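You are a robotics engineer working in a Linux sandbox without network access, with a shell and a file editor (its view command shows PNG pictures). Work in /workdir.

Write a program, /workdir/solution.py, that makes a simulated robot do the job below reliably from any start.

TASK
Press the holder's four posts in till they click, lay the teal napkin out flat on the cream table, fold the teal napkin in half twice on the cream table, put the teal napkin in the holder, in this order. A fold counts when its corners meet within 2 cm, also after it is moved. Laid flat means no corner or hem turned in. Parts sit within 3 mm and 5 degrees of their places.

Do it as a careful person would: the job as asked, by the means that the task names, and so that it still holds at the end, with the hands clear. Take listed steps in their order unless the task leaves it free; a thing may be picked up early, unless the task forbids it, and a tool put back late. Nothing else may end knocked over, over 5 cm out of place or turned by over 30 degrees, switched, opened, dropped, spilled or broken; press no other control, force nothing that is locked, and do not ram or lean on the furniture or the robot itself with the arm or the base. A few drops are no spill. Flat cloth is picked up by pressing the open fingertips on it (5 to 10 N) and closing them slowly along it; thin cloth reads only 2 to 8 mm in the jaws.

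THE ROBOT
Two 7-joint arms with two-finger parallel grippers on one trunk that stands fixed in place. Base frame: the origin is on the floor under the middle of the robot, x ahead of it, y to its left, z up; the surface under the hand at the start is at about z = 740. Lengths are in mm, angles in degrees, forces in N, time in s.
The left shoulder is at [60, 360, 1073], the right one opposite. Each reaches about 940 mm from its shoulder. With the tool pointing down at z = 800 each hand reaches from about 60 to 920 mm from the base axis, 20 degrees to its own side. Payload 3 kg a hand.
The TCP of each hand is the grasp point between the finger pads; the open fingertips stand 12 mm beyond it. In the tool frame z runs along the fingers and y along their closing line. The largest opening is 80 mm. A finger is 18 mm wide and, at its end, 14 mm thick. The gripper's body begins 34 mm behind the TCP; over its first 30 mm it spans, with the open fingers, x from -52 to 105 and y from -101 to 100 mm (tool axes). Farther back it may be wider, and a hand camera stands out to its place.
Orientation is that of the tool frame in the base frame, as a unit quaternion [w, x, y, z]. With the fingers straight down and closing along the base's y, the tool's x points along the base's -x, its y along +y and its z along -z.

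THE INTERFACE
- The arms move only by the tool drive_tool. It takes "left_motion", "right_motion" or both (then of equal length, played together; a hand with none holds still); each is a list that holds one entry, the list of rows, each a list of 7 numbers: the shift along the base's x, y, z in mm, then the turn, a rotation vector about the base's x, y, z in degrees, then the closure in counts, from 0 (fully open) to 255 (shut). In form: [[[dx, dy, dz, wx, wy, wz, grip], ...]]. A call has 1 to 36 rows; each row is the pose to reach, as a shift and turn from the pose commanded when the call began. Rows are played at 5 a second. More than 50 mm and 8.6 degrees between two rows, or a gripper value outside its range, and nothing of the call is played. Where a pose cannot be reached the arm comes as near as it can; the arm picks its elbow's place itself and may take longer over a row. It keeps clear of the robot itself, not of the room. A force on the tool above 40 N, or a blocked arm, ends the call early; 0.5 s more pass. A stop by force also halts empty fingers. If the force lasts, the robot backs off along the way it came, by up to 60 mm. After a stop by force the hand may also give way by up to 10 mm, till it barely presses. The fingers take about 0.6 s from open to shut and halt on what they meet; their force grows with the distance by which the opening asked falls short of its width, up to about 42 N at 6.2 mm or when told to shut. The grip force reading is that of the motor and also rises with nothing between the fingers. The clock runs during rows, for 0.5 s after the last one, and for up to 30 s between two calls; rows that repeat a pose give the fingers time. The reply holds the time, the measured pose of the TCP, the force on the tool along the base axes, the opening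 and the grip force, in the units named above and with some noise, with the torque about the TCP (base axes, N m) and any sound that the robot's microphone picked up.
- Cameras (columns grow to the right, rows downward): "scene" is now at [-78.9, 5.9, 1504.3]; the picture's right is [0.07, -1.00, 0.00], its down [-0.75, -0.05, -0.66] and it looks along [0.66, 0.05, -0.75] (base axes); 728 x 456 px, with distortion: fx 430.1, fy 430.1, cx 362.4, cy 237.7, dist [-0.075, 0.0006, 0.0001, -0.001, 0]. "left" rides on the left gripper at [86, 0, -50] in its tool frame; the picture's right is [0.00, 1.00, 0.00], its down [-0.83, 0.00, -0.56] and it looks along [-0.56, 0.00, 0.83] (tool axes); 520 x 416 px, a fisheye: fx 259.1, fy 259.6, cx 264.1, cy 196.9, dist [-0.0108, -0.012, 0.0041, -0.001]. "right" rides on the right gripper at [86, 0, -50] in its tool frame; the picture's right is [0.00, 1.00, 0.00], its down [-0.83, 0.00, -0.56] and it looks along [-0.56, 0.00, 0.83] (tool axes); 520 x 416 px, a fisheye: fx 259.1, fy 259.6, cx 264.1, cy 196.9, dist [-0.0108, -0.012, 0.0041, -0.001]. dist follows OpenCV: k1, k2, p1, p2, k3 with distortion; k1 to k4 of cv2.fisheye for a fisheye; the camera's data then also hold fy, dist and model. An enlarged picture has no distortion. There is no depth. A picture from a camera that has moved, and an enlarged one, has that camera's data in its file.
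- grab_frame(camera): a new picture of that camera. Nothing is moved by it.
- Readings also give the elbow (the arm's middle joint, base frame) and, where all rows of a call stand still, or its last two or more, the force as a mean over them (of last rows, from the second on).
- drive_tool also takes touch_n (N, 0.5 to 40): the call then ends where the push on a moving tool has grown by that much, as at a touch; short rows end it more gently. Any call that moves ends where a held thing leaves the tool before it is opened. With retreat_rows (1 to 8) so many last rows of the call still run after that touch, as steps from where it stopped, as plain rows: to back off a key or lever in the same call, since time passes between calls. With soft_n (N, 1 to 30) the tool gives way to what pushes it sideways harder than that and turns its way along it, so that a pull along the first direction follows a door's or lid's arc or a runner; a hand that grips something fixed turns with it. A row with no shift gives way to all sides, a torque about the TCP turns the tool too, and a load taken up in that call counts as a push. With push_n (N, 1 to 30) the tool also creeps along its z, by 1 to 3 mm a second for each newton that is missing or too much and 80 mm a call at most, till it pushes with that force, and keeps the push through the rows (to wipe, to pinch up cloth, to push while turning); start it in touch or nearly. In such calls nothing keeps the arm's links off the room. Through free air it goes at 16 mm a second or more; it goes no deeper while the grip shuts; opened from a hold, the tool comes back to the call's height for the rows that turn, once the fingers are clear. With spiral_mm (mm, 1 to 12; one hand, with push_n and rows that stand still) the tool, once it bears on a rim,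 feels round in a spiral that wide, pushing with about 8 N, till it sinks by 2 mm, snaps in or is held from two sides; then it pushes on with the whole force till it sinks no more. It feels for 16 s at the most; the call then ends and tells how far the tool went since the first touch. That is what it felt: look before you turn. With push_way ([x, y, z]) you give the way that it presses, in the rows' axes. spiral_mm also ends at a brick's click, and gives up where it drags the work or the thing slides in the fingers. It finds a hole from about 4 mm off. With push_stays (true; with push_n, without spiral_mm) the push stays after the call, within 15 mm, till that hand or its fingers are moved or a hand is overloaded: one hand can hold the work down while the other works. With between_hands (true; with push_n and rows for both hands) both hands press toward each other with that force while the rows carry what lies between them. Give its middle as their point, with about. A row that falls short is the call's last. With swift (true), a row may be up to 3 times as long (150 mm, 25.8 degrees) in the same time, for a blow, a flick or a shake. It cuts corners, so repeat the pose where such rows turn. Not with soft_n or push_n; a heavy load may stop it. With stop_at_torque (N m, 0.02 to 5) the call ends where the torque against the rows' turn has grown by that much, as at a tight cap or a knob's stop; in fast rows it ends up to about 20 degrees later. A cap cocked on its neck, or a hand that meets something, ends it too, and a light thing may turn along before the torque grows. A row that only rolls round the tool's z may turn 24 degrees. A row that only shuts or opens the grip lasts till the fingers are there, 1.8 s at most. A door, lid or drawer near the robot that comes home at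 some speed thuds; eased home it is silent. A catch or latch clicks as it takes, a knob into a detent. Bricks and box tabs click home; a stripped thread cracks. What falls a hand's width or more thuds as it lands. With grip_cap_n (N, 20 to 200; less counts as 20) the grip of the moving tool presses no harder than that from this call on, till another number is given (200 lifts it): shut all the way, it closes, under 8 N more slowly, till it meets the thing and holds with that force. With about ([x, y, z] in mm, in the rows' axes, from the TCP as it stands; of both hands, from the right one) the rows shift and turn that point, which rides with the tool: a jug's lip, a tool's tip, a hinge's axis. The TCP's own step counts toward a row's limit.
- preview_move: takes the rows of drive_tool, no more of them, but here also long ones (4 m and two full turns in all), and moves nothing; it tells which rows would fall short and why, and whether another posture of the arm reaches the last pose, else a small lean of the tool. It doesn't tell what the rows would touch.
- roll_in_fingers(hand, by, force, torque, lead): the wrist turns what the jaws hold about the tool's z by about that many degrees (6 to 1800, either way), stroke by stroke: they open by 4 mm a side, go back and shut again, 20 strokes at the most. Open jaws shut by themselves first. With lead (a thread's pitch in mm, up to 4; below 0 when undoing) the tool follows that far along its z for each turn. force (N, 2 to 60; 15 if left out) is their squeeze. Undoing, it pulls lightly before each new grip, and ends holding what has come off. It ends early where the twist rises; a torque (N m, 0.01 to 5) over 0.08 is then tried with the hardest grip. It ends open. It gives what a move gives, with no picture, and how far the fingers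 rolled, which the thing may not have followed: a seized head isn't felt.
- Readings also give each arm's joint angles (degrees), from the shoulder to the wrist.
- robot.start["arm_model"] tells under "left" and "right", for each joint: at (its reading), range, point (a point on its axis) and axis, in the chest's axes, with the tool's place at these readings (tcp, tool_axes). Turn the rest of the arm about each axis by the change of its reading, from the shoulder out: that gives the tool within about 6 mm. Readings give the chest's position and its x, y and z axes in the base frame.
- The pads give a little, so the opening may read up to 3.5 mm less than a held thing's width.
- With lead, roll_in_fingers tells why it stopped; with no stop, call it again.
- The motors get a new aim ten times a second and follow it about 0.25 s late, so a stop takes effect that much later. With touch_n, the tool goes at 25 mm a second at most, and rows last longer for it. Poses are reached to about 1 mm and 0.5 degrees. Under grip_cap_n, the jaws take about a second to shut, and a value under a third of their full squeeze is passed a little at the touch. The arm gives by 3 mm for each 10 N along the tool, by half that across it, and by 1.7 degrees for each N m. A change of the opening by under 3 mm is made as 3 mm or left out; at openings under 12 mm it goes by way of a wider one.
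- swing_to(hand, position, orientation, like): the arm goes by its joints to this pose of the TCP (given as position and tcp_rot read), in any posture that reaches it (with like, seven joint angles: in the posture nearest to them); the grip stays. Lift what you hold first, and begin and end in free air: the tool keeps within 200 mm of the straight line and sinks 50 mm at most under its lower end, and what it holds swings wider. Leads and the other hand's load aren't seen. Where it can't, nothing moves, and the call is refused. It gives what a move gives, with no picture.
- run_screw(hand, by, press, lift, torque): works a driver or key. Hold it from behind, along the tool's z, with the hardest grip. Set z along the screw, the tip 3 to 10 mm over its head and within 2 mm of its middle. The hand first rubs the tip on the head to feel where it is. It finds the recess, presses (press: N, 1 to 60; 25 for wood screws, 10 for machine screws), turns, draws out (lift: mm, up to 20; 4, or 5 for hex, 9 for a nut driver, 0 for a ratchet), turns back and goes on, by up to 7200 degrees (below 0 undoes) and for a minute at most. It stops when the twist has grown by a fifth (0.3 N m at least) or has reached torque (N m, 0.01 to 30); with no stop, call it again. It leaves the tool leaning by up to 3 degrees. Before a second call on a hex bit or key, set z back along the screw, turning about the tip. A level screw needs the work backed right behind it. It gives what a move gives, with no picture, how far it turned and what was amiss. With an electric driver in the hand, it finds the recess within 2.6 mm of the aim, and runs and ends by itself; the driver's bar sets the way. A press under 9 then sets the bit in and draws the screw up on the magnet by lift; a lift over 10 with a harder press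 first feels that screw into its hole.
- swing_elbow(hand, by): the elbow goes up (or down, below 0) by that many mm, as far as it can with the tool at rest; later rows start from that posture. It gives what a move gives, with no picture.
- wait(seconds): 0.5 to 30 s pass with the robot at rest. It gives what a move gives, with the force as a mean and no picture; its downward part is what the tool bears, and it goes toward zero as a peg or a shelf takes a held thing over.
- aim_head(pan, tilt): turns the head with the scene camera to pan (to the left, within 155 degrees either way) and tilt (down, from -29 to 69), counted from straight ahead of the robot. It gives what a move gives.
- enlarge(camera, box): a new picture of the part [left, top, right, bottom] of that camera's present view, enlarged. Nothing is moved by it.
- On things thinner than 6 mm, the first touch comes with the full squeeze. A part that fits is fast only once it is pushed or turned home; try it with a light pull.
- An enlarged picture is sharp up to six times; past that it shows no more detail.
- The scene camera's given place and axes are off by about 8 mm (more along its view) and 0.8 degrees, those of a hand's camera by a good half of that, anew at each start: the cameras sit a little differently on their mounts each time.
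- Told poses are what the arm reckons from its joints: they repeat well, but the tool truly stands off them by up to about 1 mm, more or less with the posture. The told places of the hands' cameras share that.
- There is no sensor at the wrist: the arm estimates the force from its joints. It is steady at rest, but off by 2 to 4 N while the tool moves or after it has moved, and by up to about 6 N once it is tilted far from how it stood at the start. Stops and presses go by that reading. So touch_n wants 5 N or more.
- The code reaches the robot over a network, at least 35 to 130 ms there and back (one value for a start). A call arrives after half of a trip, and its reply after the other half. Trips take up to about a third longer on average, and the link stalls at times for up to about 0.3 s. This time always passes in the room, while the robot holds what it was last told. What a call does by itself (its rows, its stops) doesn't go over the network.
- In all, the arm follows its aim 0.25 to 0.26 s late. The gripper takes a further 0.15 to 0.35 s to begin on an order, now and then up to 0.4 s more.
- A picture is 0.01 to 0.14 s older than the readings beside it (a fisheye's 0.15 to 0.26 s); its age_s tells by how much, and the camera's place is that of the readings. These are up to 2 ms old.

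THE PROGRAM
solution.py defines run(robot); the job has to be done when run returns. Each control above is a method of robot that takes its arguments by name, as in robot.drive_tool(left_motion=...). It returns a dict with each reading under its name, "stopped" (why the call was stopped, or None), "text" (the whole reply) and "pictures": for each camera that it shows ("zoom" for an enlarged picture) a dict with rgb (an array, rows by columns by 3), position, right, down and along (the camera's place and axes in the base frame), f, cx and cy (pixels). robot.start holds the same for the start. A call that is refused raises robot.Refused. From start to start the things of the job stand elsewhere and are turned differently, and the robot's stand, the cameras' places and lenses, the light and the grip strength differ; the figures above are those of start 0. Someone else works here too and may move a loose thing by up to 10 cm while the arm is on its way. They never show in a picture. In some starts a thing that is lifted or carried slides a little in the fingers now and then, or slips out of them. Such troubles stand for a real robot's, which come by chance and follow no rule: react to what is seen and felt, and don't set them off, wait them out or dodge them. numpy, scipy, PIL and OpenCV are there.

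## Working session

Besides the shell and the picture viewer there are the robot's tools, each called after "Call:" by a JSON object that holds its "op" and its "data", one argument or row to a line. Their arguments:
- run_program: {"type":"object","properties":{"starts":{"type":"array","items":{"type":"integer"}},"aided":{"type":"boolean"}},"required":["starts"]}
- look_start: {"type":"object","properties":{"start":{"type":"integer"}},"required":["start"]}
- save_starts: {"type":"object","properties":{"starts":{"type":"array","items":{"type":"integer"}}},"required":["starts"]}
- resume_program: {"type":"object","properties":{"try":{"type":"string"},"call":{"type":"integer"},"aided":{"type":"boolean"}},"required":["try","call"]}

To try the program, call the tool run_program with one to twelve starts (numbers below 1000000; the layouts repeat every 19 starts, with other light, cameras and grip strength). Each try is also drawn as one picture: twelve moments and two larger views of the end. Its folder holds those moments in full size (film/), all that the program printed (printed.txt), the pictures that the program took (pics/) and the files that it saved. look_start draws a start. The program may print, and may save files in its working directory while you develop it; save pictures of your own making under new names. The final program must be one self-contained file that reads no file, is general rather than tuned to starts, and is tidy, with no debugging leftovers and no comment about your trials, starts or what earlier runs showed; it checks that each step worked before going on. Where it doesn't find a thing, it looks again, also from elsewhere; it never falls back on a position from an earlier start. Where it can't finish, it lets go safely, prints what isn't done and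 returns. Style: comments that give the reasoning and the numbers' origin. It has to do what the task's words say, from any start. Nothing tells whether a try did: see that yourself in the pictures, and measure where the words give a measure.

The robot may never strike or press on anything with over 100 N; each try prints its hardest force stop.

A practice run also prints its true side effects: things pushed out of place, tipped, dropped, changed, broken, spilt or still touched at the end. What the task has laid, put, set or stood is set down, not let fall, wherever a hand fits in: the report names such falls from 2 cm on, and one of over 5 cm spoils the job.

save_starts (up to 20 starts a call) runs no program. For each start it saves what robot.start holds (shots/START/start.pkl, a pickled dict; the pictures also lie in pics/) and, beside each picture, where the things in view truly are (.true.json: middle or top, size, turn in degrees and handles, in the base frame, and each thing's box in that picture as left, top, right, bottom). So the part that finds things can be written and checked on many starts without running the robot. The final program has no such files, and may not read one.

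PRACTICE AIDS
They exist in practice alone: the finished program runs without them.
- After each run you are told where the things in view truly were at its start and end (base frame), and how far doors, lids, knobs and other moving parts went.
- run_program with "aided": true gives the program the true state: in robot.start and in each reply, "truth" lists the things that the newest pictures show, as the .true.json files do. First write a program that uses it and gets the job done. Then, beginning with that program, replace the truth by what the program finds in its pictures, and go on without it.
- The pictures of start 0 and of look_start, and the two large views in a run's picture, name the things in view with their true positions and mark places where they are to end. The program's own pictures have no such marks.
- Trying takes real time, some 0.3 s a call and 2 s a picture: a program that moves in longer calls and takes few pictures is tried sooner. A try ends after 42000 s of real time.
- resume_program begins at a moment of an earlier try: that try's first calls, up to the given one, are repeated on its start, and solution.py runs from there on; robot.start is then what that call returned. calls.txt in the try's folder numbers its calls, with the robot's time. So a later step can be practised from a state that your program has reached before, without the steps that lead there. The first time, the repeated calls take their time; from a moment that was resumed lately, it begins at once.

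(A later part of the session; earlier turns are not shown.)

View /workdir/v/a.png

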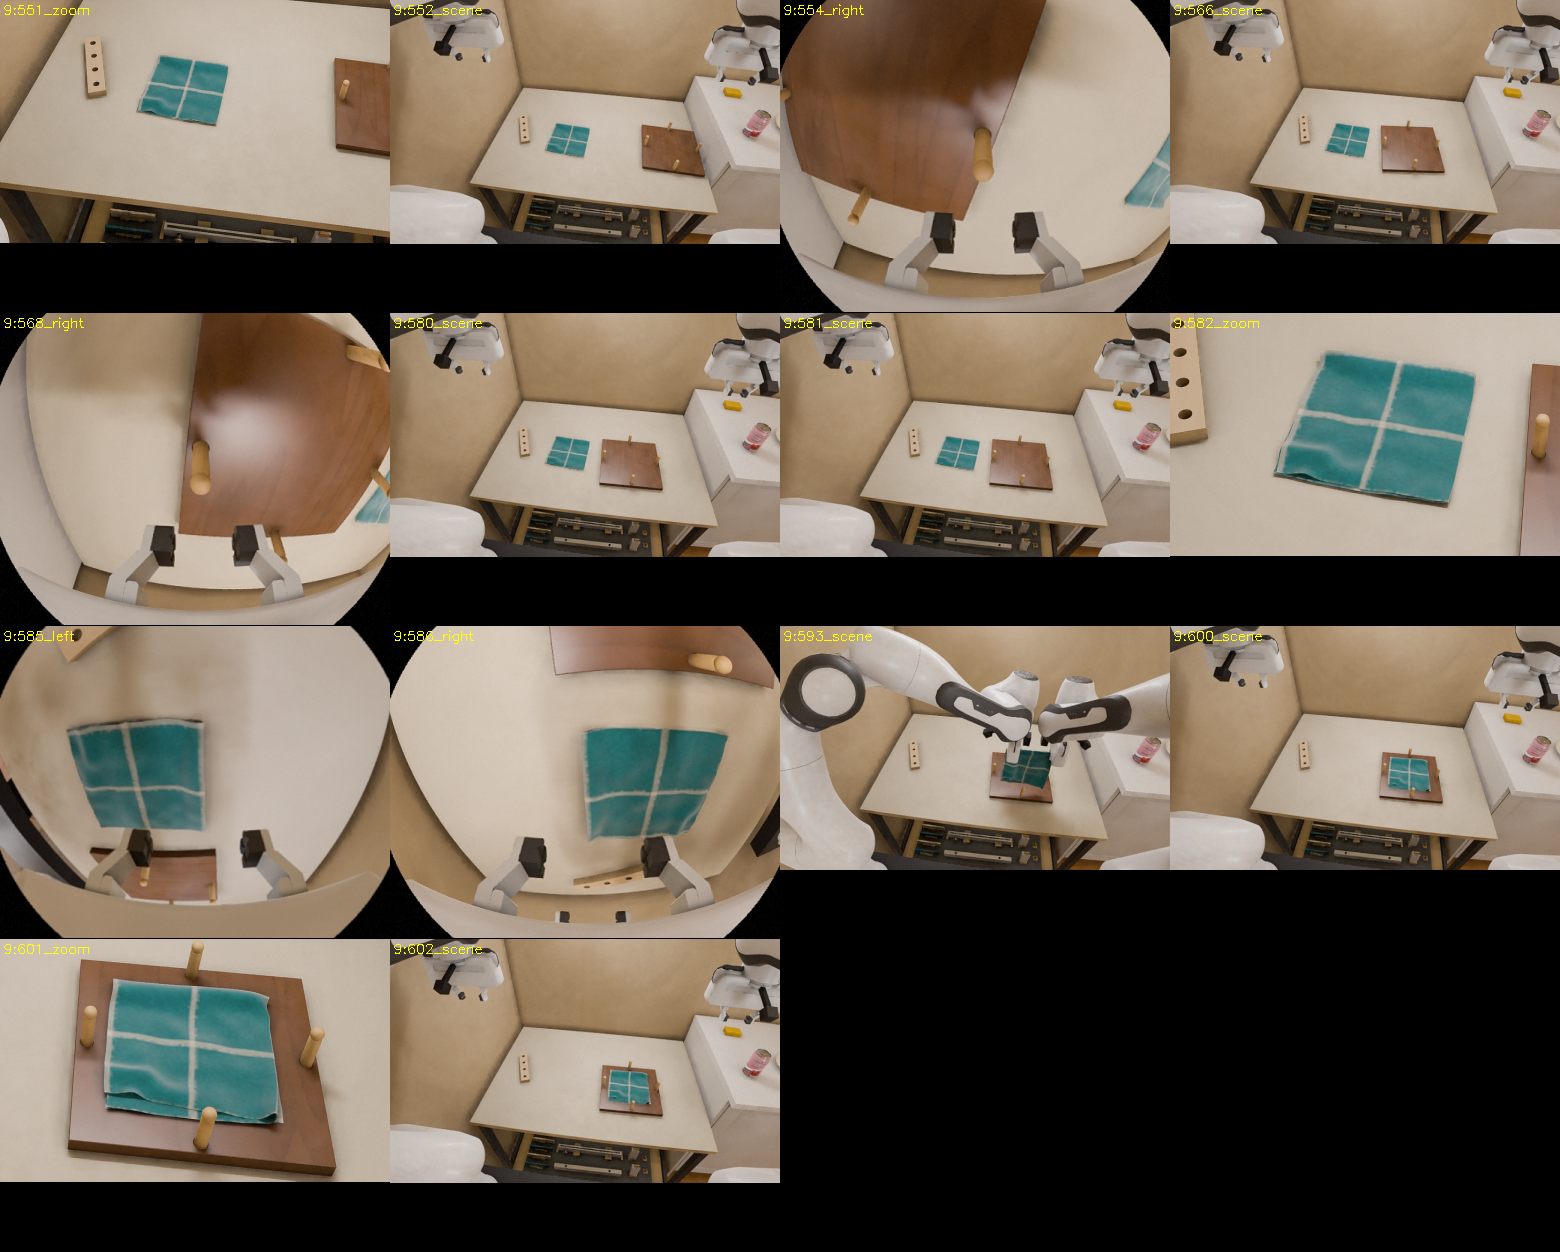

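```bash
cd /workdir; python - <<'E'
import sys; sys.path.insert(0,'/tmp'); from ed import *
G='/workdir/src/g_napkin.py'
sub(B,'''    wood = np.clip(np.minimum(t[..., 0] / 0.2, 0.2 - t[..., 2] / 0.4), 0, 1)
    score = view.sample(grid, wood)''','''    wood = np.clip(np.minimum(t[..., 0] / 0.2, 0.2 - t[..., 2] / 0.4), 0, 1) + loaded * 0.5 * (t[..., 0] < -0.15)
    score = view.sample(grid, wood.astype(np.float32))''')
sub(B,'def find_holder(view, cream, table):','def find_holder(view, cream, table, loaded=False):')
sub(B,'''so its outline decides."""''','''so its outline decides.

    With `loaded`, the napkin may cover half of it.
    """''')
sub(C,'''        holder = find_holder(self.look("scene"), self.cream["scene"], self.table)
        if holder is None:
            raise Trouble("the holder is no longer to be seen")
        holder[2] = self.holder[2] + wrap(holder[2] - self.holder[2], 90)
        self.holder = holder
''','''        for aim, loaded in itertools.product(HEAD_AIMS, (False, True)):
            holder = find_holder(self.look_from(aim), self.cream["scene"], self.table, loaded)
            if holder is not None:
                self.holder = np.r_[holder[:2], self.holder[2] + wrap(holder[2] - self.holder[2], 90)]
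                return
        raise Trouble("the holder is no longer to be seen")
''')
sub(C,'''find_block(self.look("scene"), self.cream["scene"], self.table, self.holder)''','''find_block(self.look_from(HEAD_AIMS[0]), self.cream["scene"], self.table, self.holder)''')
between(E_,'def find_line',None,'''def tint_across(view, cream, place, across):
    """The red/green tint on a line of 60 mm through a place on the cloth: (steps along it, tints)."""
    steps = np.arange(-30.0, 30.1, 0.5)
    grid = place + steps[:, None] * across + np.arange(-8.0, 8.1, 2.0)[:, None, None] * left_of(across)
    grid = np.dstack([grid, np.full(grid.shape[:2], TABLE_Z + 4)])
    return steps, np.median(view.sample(grid, tints(view, cream))[..., 0], axis=0)


def find_line(view, cream, place, across):
    """The middle of the pale line that runs by a place, square to `across`; or None."""
    steps, tint = tint_across(view, cream, place, across)
    teal, peak = np.median(tint), ndimage.uniform_filter1d(tint, 12).argmax()
    pale = ndimage.label(tint > (teal + tint[peak]) / 2)[0]
    line = steps[pale == pale[peak]]
    log("  line", round(teal, 2), round(tint[peak], 2), line.min(), line.max())  # DEV
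    if tint[peak] - teal < 0.12 or not 0.4 * LINE < np.ptp(line) < 1.8 * LINE:
        return None
    return place + line.mean() * across


def find_edge(view, cream, place, out):
    """Where the teal ends near a place, going that way out; or None."""
    steps, tint = tint_across(view, cream, place, out)
    teal = steps[tint < min(-0.15, 0.45 * tint.min())]
    return place + teal.max() * out if len(teal) and teal.max() < steps[-1] else None
''')
sub(G,'''        pinches = {hand: Pinch(outline.box[:2] + (reach - 20) * out + SIDE[hand] * 72 * left_of(out),
                               angle_of(out) + 90, 54.0, -out, push=9) for hand in HANDS}
        hang = 150.0
''','''        inward = (RAKED - RAKE_JAWS / 2) * -out
        pinches = {hand: Pinch(outline.box[:2] + reach * out + inward + SIDE[hand] * 72 * left_of(out),
                               angle_of(out) + 90, RAKE_JAWS, -out, push=9) for hand in HANDS}
        hang = 155.0
''')
sub(G,'''        if hands.pinch({hand: pose.moved(at(sights[hand][1], 0)) for hand, pose in poses.items()}):
            way = route(Hold(hands.poses()))
            hands.carry(way[:5], 120, rest=4)
            log("  hang", [self.rig.width(h) for h in HANDS], told(self.rig), *hands.poses().values()); self.rig.look("scene")  # DEV''','''        for hand, (view, shift) in sights.items():
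            guess = pinches[hand].place - inward + shift
            edge = find_edge(view, self.room.cream[hand], guess, out)
            log("  edge", guess, edge)  # DEV
            poses[hand] = poses[hand].moved(at((guess if edge is None else edge) + inward - pinches[hand].place, 0))
        if hands.pinch(poses):
            [self.rig.look(h) for h in HANDS]  # DEV
            way = route(Hold(hands.poses()))
            hands.carry(way[:5], 120, rest=4)
            log("  hang", [self.rig.width(h) for h in HANDS], told(self.rig))  # DEV''')
sub(G,'NEAREST_X = 310.0','RAKE_JAWS, RAKED = 46.0, 28.0\nNEAREST_X = 310.0')
open('/workdir/src/z14.py','w').write('''def run(robot):
    room=Room(robot); restore(room); n=Napkin(room); n.lane=82; room.refind_holder()
    n.load(n.see('square')); o=n.see('loaded',HOLDER_Z+6); log(n.is_loaded(o))
    log(room.slide_holder(room.home)); n.see('end',HOLDER_Z+6)
''')
E
python src/build.py z14.py state=016_start9; grep -n enlarge runs/039_start9/calls.txt | tail -3
```

```text
1963 lines
488:488 863.3 s enlarge
519:519 906.0 s enlarge
538:538 942.3 s enlarge
```

Call:
{"op": "resume_program", "data": {
  "try": "runs/039_start9",
  "call": 519,
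  "aided": true
}}

```text
start 9: the program ran to its end; ended at 964 s after 40 calls; force stops 0; side effects: none; picture: runs/040_start9/film.png
truly, at the start (base frame, mm): napkin holder middle [627.0, -216.0, 749.0], turned -7.0 degrees; beech post middle [588.0, 363.0, 778.0], turned -69.0 degrees; beech post middle [634.0, 382.0, 778.0], turned -69.0 degrees; beech post middle [681.0, 400.0, 778.0], turned -69.0 degrees; beech post middle [727.0, 418.0, 778.0], turned -69.0 degrees; teal napkin middle [584.0, 126.0, 763.0], its own corners [[520.0, 113.0, 741.0], [644.0, 35.0, 742.0], [511.0, 170.0, 769.0], [506.0, 239.0, 741.0]], 17% lying open; cream table top [670.0, 20.0, 740.0], turned -90.0 degrees; holder top [627.0, -216.0, 758.0], turned -7.0 degrees; drilled block middle [658.0, 391.0, 749.0], turned -69.0 degrees
truly, at the end (base frame, mm): napkin holder middle [627.0, -215.0, 749.0], turned -7.0 degrees; beech post middle [613.0, -336.0, 779.0], turned -167.0 degrees; beech post middle [749.0, -229.0, 779.0], turned -158.0 degrees; beech post middle [506.0, -200.0, 779.0], turned -122.0 degrees; beech post middle [642.0, -94.0, 779.0], turned -167.0 degrees; teal napkin middle [623.0, -212.0, 761.0], its own corners [[553.0, -112.0, 759.0], [551.0, -120.0, 762.0], [535.0, -119.0, 759.0], [545.0, -114.0, 759.0]], 26% lying open; cream table top [670.0, 20.0, 740.0], turned -90.0 degrees; holder top [627.0, -215.0, 758.0], turned -7.0 degrees; drink can ring pull middle [603.0, -623.0, 1024.0], turned to -0.0 degrees (shut 0.0, open 100.0); drink can middle [598.0, -620.0, 968.0], turned -120.0 degrees
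truly, parts that move: drink can ring pull turns from 0 (shut) to 100 (open) degrees: -0 at the start, -0 to -0 on the way, -0 at the end
```

```bash
cd /workdir; R=$(ls -d runs/* | tail -1); src/lg.sh $R 1,40 200; python src/sheet.py ${R#runs/} 4 330 left right zoom
```

```text
SEE square [622. 151. -5.] 191 183 fill 0.947 area 33 C 4 | open 0.26 top 757 hems 6 4 4 6 diag 7 4 z [741 745 744 741] t 906
 shift left [-19.5 3. ] 0.96
 shift right [-13.5 4.5] 0.96
 edge [703.7 218.4] [702.7 218.5]
 edge [698.2 76.4] [698.7 76.4]
 pinch <[697.7 218.9 752. ] yaw -95> <[693.7 76.8 753.6] yaw 85 lean [ 1. 12.]> off [ 1.5 -0.4 3.1] [0.9 0. 2.3] F [8. 8.5] w [3.1, 2.5] t 919.6
 hang [2.9, 2.5] | open 0.06 top 1001 hems 23 18 8 8 diag 14 19 z [816 832 815 815]
SEE loaded [ 584. -141. 2.] 197 187 fill 0.923 area 34 C 4 | open 0.26 top 776 hems 9 17 12 8 diag 19 9 z [759 763 759 759] t 943
True
 slide: holder [ 590.2 -139.4 0.7] goal [ 627. -215. -7.] [([589, -140, 749], 0, 1)] t 943.3
 grip right <[586.8 -18.4 792. ] yaw 37> w 13.9 t 953.9
 slid <[588.8 -18.4 792. ] yaw 37> <[641.7 -94.9 792. ] yaw 29> [-1.6 2. 1.8] [-0.14, 0.08, -0.14]
 slide: holder [ 627.9 -214.4 -7.1] goal [ 627. -215. -7.] [([627, -215, 749], 0, -7)] t 963.6
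True
SEE end [ 622. -215. -6.] 198 186 fill 0.929 area 34 C 4 | open 0.26 top 776 hems 9 16 11 8 diag 19 9 z [759 762 759 759] t 964
9 pictures
```

View /workdir/v/a.png

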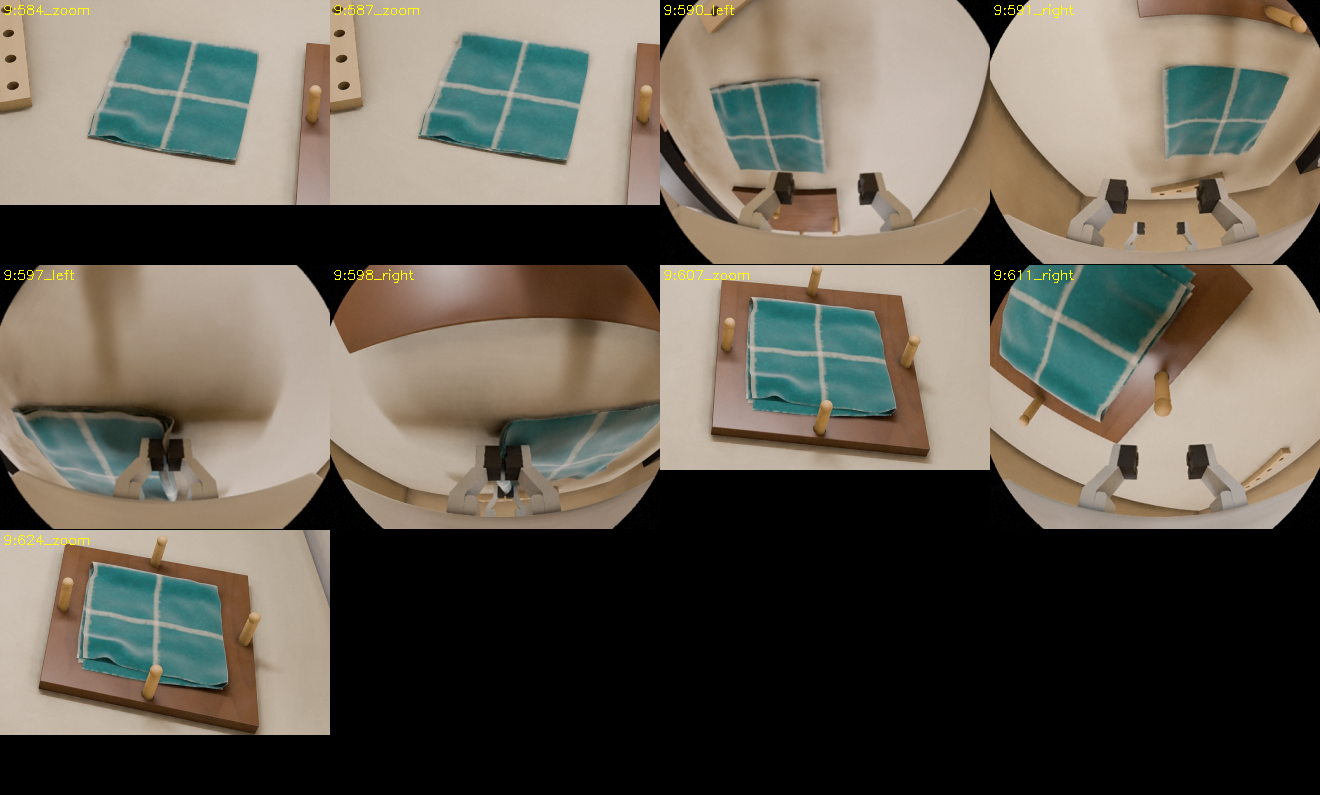

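```bash
cd /workdir; python - <<'E'
import sys; sys.path.insert(0,'/tmp'); from ed import *
G='/workdir/src/g_napkin.py'
sub(G,'''        hang = 155.0
        marks = ((-100, hang + 75), (-100, hang + 10), (-80, hang - 8), (42, 36), (60, 14))
''','''        hang = 165.0
        marks = ((-95, hang + 70), (-103, hang + 10), (-68, hang - 10), (0, 95), (58, 34), (85, 14))
''')
sub(G,'''            hands.carry(way[5:], 70)
''','''            for w in way[5:]: hands.carry([w], 70); log("   ", (corners(self.rig) - at(holder, HOLDER_Z)).astype(int).tolist())  # DEV
''')
open('/workdir/src/z14.py','w').write('''def run(robot):
    room=Room(robot); restore(room); n=Napkin(room); n.lane=82; room.refind_holder()
    n.load(n.see('square')); o=n.see('loaded',HOLDER_Z+6); log(n.is_loaded(o),(corners(room.rig) - at(room.holder, HOLDER_Z)).astype(int).tolist())
''')
E
python src/build.py z14.py state=016_start9
```

```text
1962 lines
```

Call:
{"op": "resume_program", "data": {
  "try": "runs/039_start9",
  "call": 519,
  "aided": true
}}

```text
start 9: the program ran to its end; ended at 948 s after 27 calls; force stops 0; side effects: none; picture: runs/041_start9/film.png
truly, at the start (base frame, mm): napkin holder middle [627.0, -216.0, 749.0], turned -7.0 degrees; beech post middle [588.0, 363.0, 778.0], turned -69.0 degrees; beech post middle [634.0, 382.0, 778.0], turned -69.0 degrees; beech post middle [681.0, 400.0, 778.0], turned -69.0 degrees; beech post middle [727.0, 418.0, 778.0], turned -69.0 degrees; teal napkin middle [584.0, 126.0, 763.0], its own corners [[520.0, 113.0, 741.0], [644.0, 35.0, 742.0], [511.0, 170.0, 769.0], [506.0, 239.0, 741.0]], 17% lying open; cream table top [670.0, 20.0, 740.0], turned -90.0 degrees; holder top [627.0, -216.0, 758.0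], turned -7.0 degrees; drilled block middle [658.0, 391.0, 749.0], turned -69.0 degrees
truly, at the end (base frame, mm): napkin holder middle [589.0, -140.0, 749.0], turned 1.0 degrees; beech post middle [591.0, -262.0, 779.0], turned -160.0 degrees; beech post middle [711.0, -138.0, 779.0], turned -150.0 degrees; beech post middle [467.0, -142.0, 779.0], turned -115.0 degrees; beech post middle [587.0, -18.0, 779.0], turned -159.0 degrees; teal napkin middle [605.0, -134.0, 760.0], its own corners [[515.0, -46.0, 759.0], [522.0, -53.0, 762.0], [526.0, -41.0, 763.0], [510.0, -46.0, 759.0]], 27% lying open; cream table top [670.0, 20.0, 740.0], turned -90.0 degrees; holder top [589.0, -140.0, 758.0], turned 1.0 degrees; drink can ring pull middle [603.0, -623.0, 1024.0], turned to -0.0 degrees (shut 0.0, open 100.0); drink can middle [598.0, -620.0, 968.0], turned -120.0 degrees
truly, parts that move: drink can ring pull turns from 0 (shut) to 100 (open) degrees: -0 at the start, -0 to -0 on the way, -0 at the end
```

```bash
cd /workdir; R=$(ls -d runs/* | tail -1); src/lg.sh $R 6,40 200
```

```text
 pinch <[697.7 218.9 752. ] yaw -95> <[693.2 76.8 753.6] yaw 85 lean [ 1. 12.]> off [ 0.2 -0.2 3.2] [0.3 0.3 2.2] F [9.5 9. ] w [3.1, 3.6] t 919
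 hang [3.1, 3.6] | open 0.06 top 1006 hems 24 14 18 9 diag 19 20 z [821 841 839 822]
 [[-99, 91, 3], [-107, 74, 23], [-104, 96, 22], [-108, 90, 4]]
 [[-90, 92, 1], [-110, 66, 7], [-85, 96, 6], [-102, 90, 1]]
 [[-90, 93, 1], [-108, 83, 2], [-84, 100, 4], [-101, 91, 1]]
 [[-90, 93, 1], [-92, 87, 6], [-83, 101, 4], [-99, 92, 1]]
 [[-78, 92, 1], [-70, 87, 5], [-68, 99, 5], [-84, 92, 1]]
SEE loaded [ 606. -135. -1.] 184 184 fill 0.946 area 32 C 4 | open 0.27 top 773 hems 10 13 17 5 diag 13 14 z [759 762 763 759] t 948
True [[-75, 93, 1], [-68, 86, 4], [-64, 98, 5], [-80, 93, 1]]
```

```bash
cd /workdir; python - <<'E'
import sys; sys.path.insert(0,'/tmp'); from ed import *
G='/workdir/src/g_napkin.py'
sub(G,'''            for w in way[5:]: hands.carry([w], 70); log("   ", (corners(self.rig) - at(holder, HOLDER_Z)).astype(int).tolist())  # DEV
''','''            hands.carry(way[5:], 70)
''')
sub(G,'''        marks = ((-95, hang + 70), (-103, hang + 10), (-68, hang - 10), (0, 95), (58, 34), (85, 14))
''','''        marks = ((-95, hang + 70), (-105, hang + 10), (-62, hang - 10), (0, 100), (62, 34), (85, 14))
''')
sub(G,'RAKE_JAWS, RAKED = 46.0, 28.0\n','')
sub(G,'''        inward = (RAKED - RAKE_JAWS / 2) * -out
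''','''        RAKE_JAWS, RAKED, push = RAKE(self.room); log("  rake", RAKE_JAWS, RAKED, push, self.rim)  # DEV
        inward = (RAKED - self.rim - RAKE_JAWS / 2) * -out
''')
sub(G,'RAKE_JAWS, -out, push=9)','RAKE_JAWS, -out, push=push)')
sub(G,'''        log("  centring"''','''        self.rim = LINE - 1 if offset @ heading(Hold(poses).angle) > 0 else 0.0
        log("  centring"''')
sub(G,'''        self.last_held = []
''','''        self.last_held = []
        self.rim = 0.0      # how much of the pale line shows along the last crease
''')
open('/workdir/src/zdev.py','a').write('''RAKE=lambda room: ((38,23,5),(38,23,9),(44,29,5))[int(room.table[0]+room.home[1])%3]
''')
open('/workdir/src/h_main.py','w').write('''# ---- The job ----

def run(robot):
    room = Room(robot)
    left_to_do = ["posts pressed in", "napkin laid flat, folded twice and put in the holder"]
    try:
        if not (room.survey() or room.survey()):
            raise Trouble("the holder's holes could not be made out")
        Posts(room).run()
        left_to_do.pop(0)
        log("posts done", room.rig.now["time_s"])  # DEV
        Napkin(room).run()
        left_to_do.pop(0)
    except Trouble as trouble:
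        print(f"Not done: {'; '.join(left_to_do)} ({trouble}).")
    if room.home is not None:
        room.slide_holder(room.home)
    room.park()
    Napkin(room).see("end", HOLDER_Z + 6)  # DEV
''')
open('/workdir/src/z0.py','w').write('')
E
python src/build.py z13.py state=016_start9; tail -1 runs/016_start9/calls.txt; grep -n "slide\|SEE" runs/016_start9/log.txt | cut -c1-100 | head; grep -n "enlarge" runs/016_start9/calls.txt
```

```text
1988 lines
361 650.7 s grab_frame
76:  slide: holder [ 627. -215.   -7.] goal [ 626.9 -335.     0. ] [([626.0, -216.0, 749.0], 0, -7.0
81:  slide: holder [ 621.4 -334.1   -2.8] goal [ 626.9 -335.     0. ] [([621.0, -335.0, 749.0], 0, -
83:SEE round0 area 0.196 [([[520, 113, 741], [644, 35, 742], [511, 170, 769], [506, 239, 741]], 0.17
92:SEE round1 area 0.631 [([[460, 135, 742], [603, -129, 741], [634, 13, 748], [736, 135, 741]], 0.5
98:SEE round2 area 0.634 [([[463, 140, 744], [607, -138, 741], [633, 13, 747], [736, 137, 741]], 0.5
107:SEE round3 area 0.534 [([[773, 327, 749], [625, -5, 745], [697, -52, 741], [521, 83, 769]], 0.5,
116:SEE round4 area 0.642 [([[781, 351, 752], [615, 41, 745], [758, -157, 741], [514, 114, 767]], 0.
124:SEE round5 area 0.458 [([[781, 313, 752], [575, 40, 750], [785, -222, 749], [559, 59, 761]], 0.4
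132:SEE last area 0.439 [([[779, 333, 753], [556, 57, 748], [776, -201, 754], [553, 77, 746]], 0.44,
5:5 5.8 s enlarge
223:223 329.2 s enlarge
247:247 380.2 s enlarge
264:264 413.3 s enlarge
288:288 471.0 s enlarge
312:312 532.0 s enlarge
336:336 589.7 s enlarge
360:360 650.6 s enlarge
```

```bash
cd /workdir && ls && ls src runs && wc -l src/*.py && cat src/g_napkin.py
```

```text
pics
runs
shots
solution.py
src
start0
v
runs:
002_start1
003_start0
004_start0
005_start18
005_start5
005_start9
006_start0
006_start17
006_start18
006_start2
006_start24
006_start7
007_start0
007_start18
007_start24
007_start7
008_start7
009_start0
009_start18
009_start5
009_start7
010_start0
010_start1
010_start15
010_start16
010_start17
010_start18
010_start5
010_start7
011_start1
011_start15
011_start17
011_start32
011_start5
011_start7
012_start32
013_start1
013_start15
013_start32
013_start7
014_start15
015_start1
015_start13
015_start15
015_start17
015_start5
015_start7
016_start0
016_start11
016_start14
016_start16
016_start2
016_start4
016_start7
016_start9
017_start0
017_start11
017_start14
017_start16
017_start4
017_start7
018_start9
019_start9
020_start9
021_start9
022_start9
023_start9
024_start9
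025_start9
026_start9
027_start9
028_start9
029_start9
030_start9
031_start9
032_start9
033_start9
034_start9
035_start9
036_start9
037_start9
038_start9
039_start9
040_start9
041_start9

src:
a_core.py
b_vision.py
base0.py
build.py
c_room.py
d_posts.py
dev.py
e_shape.py
f_cloth.py
g_napkin.py
h_main.py
layouts.py
lg.sh
sheet.py
x1.py
x2.py
x3.py
x4.py
z0.py
z1.py
z10.py
z11.py
z12.py
z13.py
z14.py
z2.py
z3.py
z4.py
z5.py
z6.py
z6h.py
z7.py
z8.py
z9.py
zdev.py
   351 src/a_core.py
   290 src/b_vision.py
    63 src/base0.py
    20 src/build.py
   272 src/c_room.py
   371 src/d_posts.py
    34 src/dev.py
   132 src/e_shape.py
   205 src/f_cloth.py
   293 src/g_napkin.py
    19 src/h_main.py
    13 src/layouts.py
    28 src/sheet.py
    26 src/x1.py
    31 src/x2.py
     8 src/x3.py
    24 src/x4.py
     0 src/z0.py
    15 src/z1.py
    24 src/z10.py
    17 src/z11.py
     8 src/z12.py
     5 src/z13.py
     3 src/z14.py
    93 src/z2.py
    74 src/z3.py
    47 src/z4.py
    63 src/z5.py
    53 src/z6.py
    45 src/z6h.py
    55 src/z7.py
     3 src/z8.py
    19 src/z9.py
    29 src/zdev.py
  2733 total
# ---- Steps 2 to 4: the napkin ----

WIDEST_HOLD = 340.0     # two corners of a hem are held about 310 apart
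NEAREST_X = 310.0       # the hands fold up no closer to the trunk


class Napkin:
    """Lays the napkin flat, folds it twice and puts it in the holder."""

    def __init__(self, room):
        self.room, self.rig, self.hands = room, room.rig, Hands(room)
        self.near = room.table[0] - TABLE_SIZE[0] / 2
        self.lane = 0.0
        self.last_held = []
        self.rim = 0.0      # how much of the pale line shows along the last crease
        self.chance = np.random.default_rng(0)

    def clear_lane(self):
        """Slides the holder to the table's right edge; the work is done between it and the block."""
        room = self.room
        room.slide_holder(np.array([np.clip(room.holder[0], self.near + 150, 660),
                                    room.table[1] - TABLE_SIZE[1] / 2 + 142, 90 * round(room.holder[2] / 90)]), 15.0, 8.0)
        room.refind_block()
        right = placed(rectangle(HOLDER_SIDE, HOLDER_SIDE), room.holder)[:, 1].max()
        left = placed(rectangle(*BLOCK_SIZE), room.block)[:, 1].min()
        self.lane = min(right + 280, max((right + left) / 2, left - 225))
        log("lane", round(self.lane), "near", round(self.near), "between", round(right), round(left)); dump_state(room)  # DEV

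    def see(self, tag="", level=TABLE_Z + 2):
        """The napkin's outline from the head, which turns if it has to search."""
        room = self.room
        room.park()
        for aim in HEAD_AIMS:
            view, cream = room.look_from(aim), room.cream["scene"]
            rough = Outline(view, cream, room.table, level)
            if rough.found:
                low, high = rough.points.min(0) - 60, rough.points.max(0) + 60
                view = self.rig.enlarge(view, [(x, y, level) for x in (low[0], high[0]) for y in (low[1], high[1])])
                outline = Outline(view, cream, room.table, level)
                if outline.found:
                    keep(room, tag, view); log("SEE", tag, outline.box.round(), round(outline.length), round(outline.width), "fill", round(outline.fill, 3), "area", round(outline.area / 1000), "C", sum(t.true for t in outline.tips), told(self.rig), "t", round(self.rig.now["time_s"]))  # DEV
                    return outline
        raise Trouble("the napkin is not to be seen")

    def sight(self, outline, pinches, poses):
        """Hovers and returns each hand's (view, shift of the cloth from the outline); None if that fails."""
        if not self.hands.hover(pinches, poses):
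            log("  hover failed", self.hands.poses())  # DEV
            return None
        sights = {}
        for hand, pinch in pinches.items():
            view = self.room.look(hand)
            shift, agreement = outline.shift_to(view, self.room.cream[hand], pinch.place)
            keep(self.room, "hover", view, hand); log("  shift", hand, shift, round(agreement, 2))  # DEV
            if agreement < 0.5:     # it has been moved; cloth that is in its place scores 0.8 and more
                return None
            sights[hand] = view, shift
        return sights

    def lay_way(self, hold, end, angle, length, way=1):
        """The way that lays a cloth of that hanging length down behind the hands, which stop at `end`.

        Where the reach allows, the hem first touches on a slope of 1 in 3, so it trails and cannot tuck under.
        """
        ahead = way * heading(angle)
        for lead in (125, 90, 60, 35):
            start = end - (length + lead) * ahead
            if start[0] > NEAREST_X and hold.poses(start, TOUCH_Z + length + 28, angle):
                break
        marks = ((length + lead, length + 8), (length - 5, length - 35), (35, 30), (0, 8))
        return start, [hold.poses(end - back * ahead, TOUCH_Z + z, angle) for back, z in marks]

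    # -- laying it flat --

    def is_flat(self, outline):
        """A full square with four true corners; a hem turned in takes 23 mm off a side."""
        return (sum(tip.true for tip in outline.tips) == 4 and outline.fill > 0.945
                and outline.area > 0.945 * (NAPKIN - LINE) ** 2)

    def tip_worth(self, tip):
        return 3.0 if tip.true else np.interp(tip.opening, (60, 100, 140), (1.6, 1.0, 0.2))

    def pair_worth(self, a, b):
        """How likely two tips are the ends of one hem; from those the napkin hangs flat."""
        span, line = dist(a.place, b.place), unit(b.place - a.place)
        worth = self.tip_worth(a) + self.tip_worth(b) + np.interp(span, (150, 340, 390, 430), (0, 1.5, 1.5, -3))
        # A true corner's hems run off at 135 degrees to its way out.
        worth += sum(1.5 for tip, way in ((a, line), (b, -line)) if tip.true and -0.88 < tip.out @ way < -0.45)
        if self.last_held and all(min(dist(tip.place, p) for p in self.last_held) < 90 for tip in (a, b)):
            worth -= 4.0
        return worth

    def tip_pinch(self, tip):
        return Pinch(tip.place - 30 * tip.out, angle_of(tip.out), slack=90)

    def hem_pinches(self, left, right, inward):
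        """Each hand rakes its corner along the hem, so that nothing is left beyond the fingers to turn over."""
        along = unit(left.place - right.place)
        return {hand: Pinch(tip.place - SIDE[hand] * (PINCH_JAWS / 2 + 3) * along + 4 * inward,
                            angle_of(inward), sweep=-SIDE[hand] * along)
                for hand, tip in (("left", left), ("right", right))}

    def moves(self, outline):
        """(worth, pinches, angle, way) of the ways to take the napkin up and lay it down more open."""
        moves = []
        for left, right in itertools.permutations(outline.tips, 2):
            span, angle = dist(left.place, right.place), wrap(angle_of(left.place - right.place) - 90)
            # With the right hand before the left arm, the left elbow would go out to the wall.
            if span < 190 or not (-60 if span > 300 else -30) < angle < 100:
                continue
            worth = self.pair_worth(left, right) - abs(angle) / 90
            moves.append((worth, {"left": self.tip_pinch(left), "right": self.tip_pinch(right)}, 0, 1))
            way = 1 if (left.out + right.out) @ heading(angle) > 0 else -1
            if (left.true and right.true and 300 < span < 385 and abs(left.out @ right.out) < 0.55
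                    and outline.area > 0.6 * NAPKIN ** 2):
                # A hem is drawn the way it faces, so the cloth doesn't turn over in the fingers.
                moves.append((worth + 4, self.hem_pinches(left, right, -way * heading(angle)), 0, way))
        for tip, hand, angle in itertools.product(outline.tips, HANDS, (-35, -15)):
            moves.append((self.tip_worth(tip) - 1 - angle / 70, {hand: self.tip_pinch(tip)}, angle, 1))
        # Some chance keeps a move that achieved nothing from coming again and again.
        return sorted(moves, key=lambda move: -move[0] - self.chance.random())

    def spread(self, outline, pinches, angle, way):
        """Takes the napkin up by those pinches, draws it taut and lays it down; False if no way is found."""
        hands = self.hands
        length = NAPKIN - 10 if len(pinches) == 2 else 450.0
        end = np.array([max(780, self.near + 400) if way > 0 else max(400, self.near + 20), self.lane])
        end[1] += 200 * heading(angle)[1]

        def route(hold):
            start = self.lay_way(hold, end, angle, length, way)[0]
            lift = hold.lift_way(start, TOUCH_Z + length + 28, angle)
            hold.gap = hold.gap and max(hold.gap, 300.0 if any(pinches["left"].sweep) else WIDEST_HOLD)
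            return lift + self.lay_way(hold, end, angle, length, way)[1]

        poses = hands.plan(pinches, route)
        if poses is None:
            return False
        log(" move", "hem" if any(next(iter(pinches.values())).sweep) else "tips", way, {h: p.place.astype(int) for h, p in pinches.items()})  # DEV
        sights = self.sight(outline, pinches, poses)
        if sights is None:
            return True
        poses = {hand: pose.moved(at(sights[hand][1], 0)) for hand, pose in poses.items()}
        hands.pinch(poses)
        for hand, pose in poses.items():
            deeper = pose.moved(at(18 * unit(outline.middle - pose.p[:2]), 0))
            if not hands.holds(hand) and hands.clear(hand, deeper, 56.0):
                hands.pinch({hand: deeper}, 56.0)
        if all(map(hands.holds, poses)):
            hands.carry(route(Hold(hands.poses()))[:5], 200)
            hands.draw_taut(WIDEST_HOLD)
            log("  hang", round(Hold(hands.poses()).gap), [self.rig.width(h) for h in poses], told(self.rig))  # DEV
            hands.carry(self.lay_way(Hold(hands.poses()), end, angle, length, way)[1], 130)
        self.last_held = [pose.p[:2] for pose in hands.poses().values()]
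        iron = IRON(self.room) and any(next(iter(pinches.values())).sweep)  # DEV
        hands.let_go(iron=iron)
        return True

    def open_further(self, outline):
        if not any(self.spread(outline, *move[1:]) for move in self.moves(outline)):
            raise Trouble("no part of the napkin can be reached")

    # -- folding --

    def fold(self, outline, across, insets, jaws, middle, angle):
        """Halves the napkin: both hands pinch the crease and lift it, so the halves hang together, and lay it down.

        `across` is about the direction square to the crease. The folded cloth comes to lie round `middle`,
        with the crease toward `angle`. False if nothing was moved.
        """
        hands, half = self.hands, NAPKIN / 2 - 5
        end = middle + 73 * heading(angle)
        ahead = outline.side(across)[0]
        along, reach = outline.side(across + 90)

        def route(hold):
            start, lay = self.lay_way(hold, end, angle, half)
            return hold.lift_way(start, TOUCH_Z + half + 25, angle) + lay

        for inset in insets:
            pinches = {hand: Pinch(outline.box[:2] + SIDE[hand] * (reach - inset[hand]) * along, angle_of(along), jaws, push=9)
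                       for hand in HANDS}
            poses = hands.plan(pinches, route)
            if poses and (inset is insets[-1] or not any(pose.tilt for pose in poses.values())):
                break
        sights = poses and self.sight(outline, pinches, poses)
        if not sights:
            log("  no fold", poses)  # DEV
            return False
        # The napkin's middle runs along one edge of its middle line: the edge toward the bordered hem.
        offset = LINE / 2 * outline.bordered_way(ahead)
        for hand, (view, shift) in sights.items():
            place = pinches[hand].place + shift
            line = find_line(view, self.room.cream[hand], place - SIDE[hand] * 10 * along, ahead)
            place = place + offset + (0 if line is None else (line - place) @ ahead * ahead)
            poses[hand] = poses[hand].moved(at(place - pinches[hand].place, 0))
        self.rim = LINE - 1 if offset @ heading(Hold(poses).angle) > 0 else 0.0
        log("  centring", centring(self.rig, poses, ahead, offset))  # DEV
        if hands.pinch(poses):
            way = route(Hold(hands.poses()))
            hands.carry(way[:5], 120, rest=4)
            log("  hang", [self.rig.width(h) for h in HANDS], told(self.rig))  # DEV
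            hands.carry(way[5:], 110)
        # The trailing fingers stand still as the jaws open, so the crease falls forward.
        hands.let_go(dict.fromkeys(HANDS, jaws / 2 * heading(angle)))
        return True

    def fold_first(self, outline):
        """Lays the strip aslant: the hands can't stand behind each other as close as the second fold needs."""
        insets = [{"left": 18, "right": right} for right in (18, 32, 46, 60)]
        return self.fold(outline, 0, insets, 60.0, np.array([max(575, self.near + 215), self.lane - 20]), -50)

    def fold_second(self, outline):
        """Wider jaws, for the lower layer's ridge rises less than the upper one's."""
        inset = dict.fromkeys(HANDS, outline.width / 2 - 78)
        return self.fold(outline, outline.box[2], [inset], 72.0, np.array([575.0, 165.0]), 0)

    def is_strip(self, outline):
        return 345 < outline.length < 385 and 170 < outline.width < 200 and outline.fill > 0.91

    def is_square(self, outline):
        return outline.length < 202 and outline.width > 165 and outline.fill > 0.925

    # -- into the holder --

    def fetch_holder(self):
        """Slides the holder to where both hands reach it, to the right of the folded napkin."""
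        room = self.room
        room.slide_holder(np.array([np.clip(room.holder[0], self.near + 150, 590), -140.0, 90 * round(room.holder[2] / 90)]))

    def load(self, outline):
        """Rakes up the closed edge, which wraps all four layers, and lays the napkin down between the posts."""
        hands, holder = self.hands, self.room.holder
        out, reach = outline.side(0)
        angle = wrap(holder[2], 90)
        RAKE_JAWS, RAKED, push = RAKE(self.room); log("  rake", RAKE_JAWS, RAKED, push, self.rim)  # DEV
        inward = (RAKED - self.rim - RAKE_JAWS / 2) * -out
        pinches = {hand: Pinch(outline.box[:2] + reach * out + inward + SIDE[hand] * 72 * left_of(out),
                               angle_of(out) + 90, RAKE_JAWS, -out, push=push) for hand in HANDS}
        hang = 165.0
        marks = ((-95, hang + 70), (-105, hang + 10), (-62, hang - 10), (0, 100), (62, 34), (85, 14))

        def route(hold):
            lay = [hold.poses(holder[:2] + s * heading(angle), HOLDER_Z + TIP + z, angle) for s, z in marks]
            lift = hold.lift_way(holder[:2] + marks[0][0] * heading(angle), HOLDER_Z + TIP + marks[0][1], angle)
            return [hold.poses(hold.middle, HOLDER_Z + TIP + marks[0][1], hold.angle)] + [
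                poses and {h: pose.at_height(HOLDER_Z + TIP + marks[0][1]) for h, pose in poses.items()} for poses in lift[1:]] + lay[1:]

        poses = hands.plan(pinches, route)
        sights = poses and self.sight(outline, pinches, poses)
        if not sights:
            log("  no load", poses)  # DEV
            return False
        for hand, (view, shift) in sights.items():
            guess = pinches[hand].place - inward + shift
            edge = find_edge(view, self.room.cream[hand], guess, out)
            log("  edge", guess, edge)  # DEV
            poses[hand] = poses[hand].moved(at((guess if edge is None else edge) + inward - pinches[hand].place, 0))
        if hands.pinch(poses):
            [self.rig.look(h) for h in HANDS]  # DEV
            way = route(Hold(hands.poses()))
            hands.carry(way[:5], 120, rest=4)
            log("  hang", [self.rig.width(h) for h in HANDS], told(self.rig))  # DEV
            hands.carry(way[5:], 70)
        hands.let_go(dict.fromkeys(HANDS, 20 * heading(angle)))
        return True

    def is_loaded(self, outline):
        own = (outline.points - self.room.holder[:2]) @ np.array([heading(self.room.holder[2]), heading(self.room.holder[2] + 90)]).T
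        return np.abs(own).max() < 125 and outline.length < 205 and outline.width > 145 and outline.fill > 0.88

    def run(self):
        """Each step is checked by a look; where one has failed, the napkin is laid flat again."""
        steps = ((self.is_flat, self.fold_first), (self.is_strip, self.fold_second), (self.is_square, self.load))
        self.clear_lane()
        done = 0
        for _ in range(40):
            outline = self.see(f"s{done}", HOLDER_Z + 6 if done == 3 else TABLE_Z + 2)
            if done == 3 and self.is_loaded(outline):
                return
            if done < 3 and steps[done][0](outline):
                if done == 2:
                    self.fetch_holder()
                    outline = self.see("fetched")
                if any(steps[done][1](outline if k == 0 else self.see("again")) for k in range(2)):
                    done += 1
                    continue
                outline = self.see("stuck")
            if done:
                self.clear_lane()
                outline, done = self.see("redo"), 0
            self.open_further(outline)
        raise Trouble("the napkin is not folded and in the holder")
```

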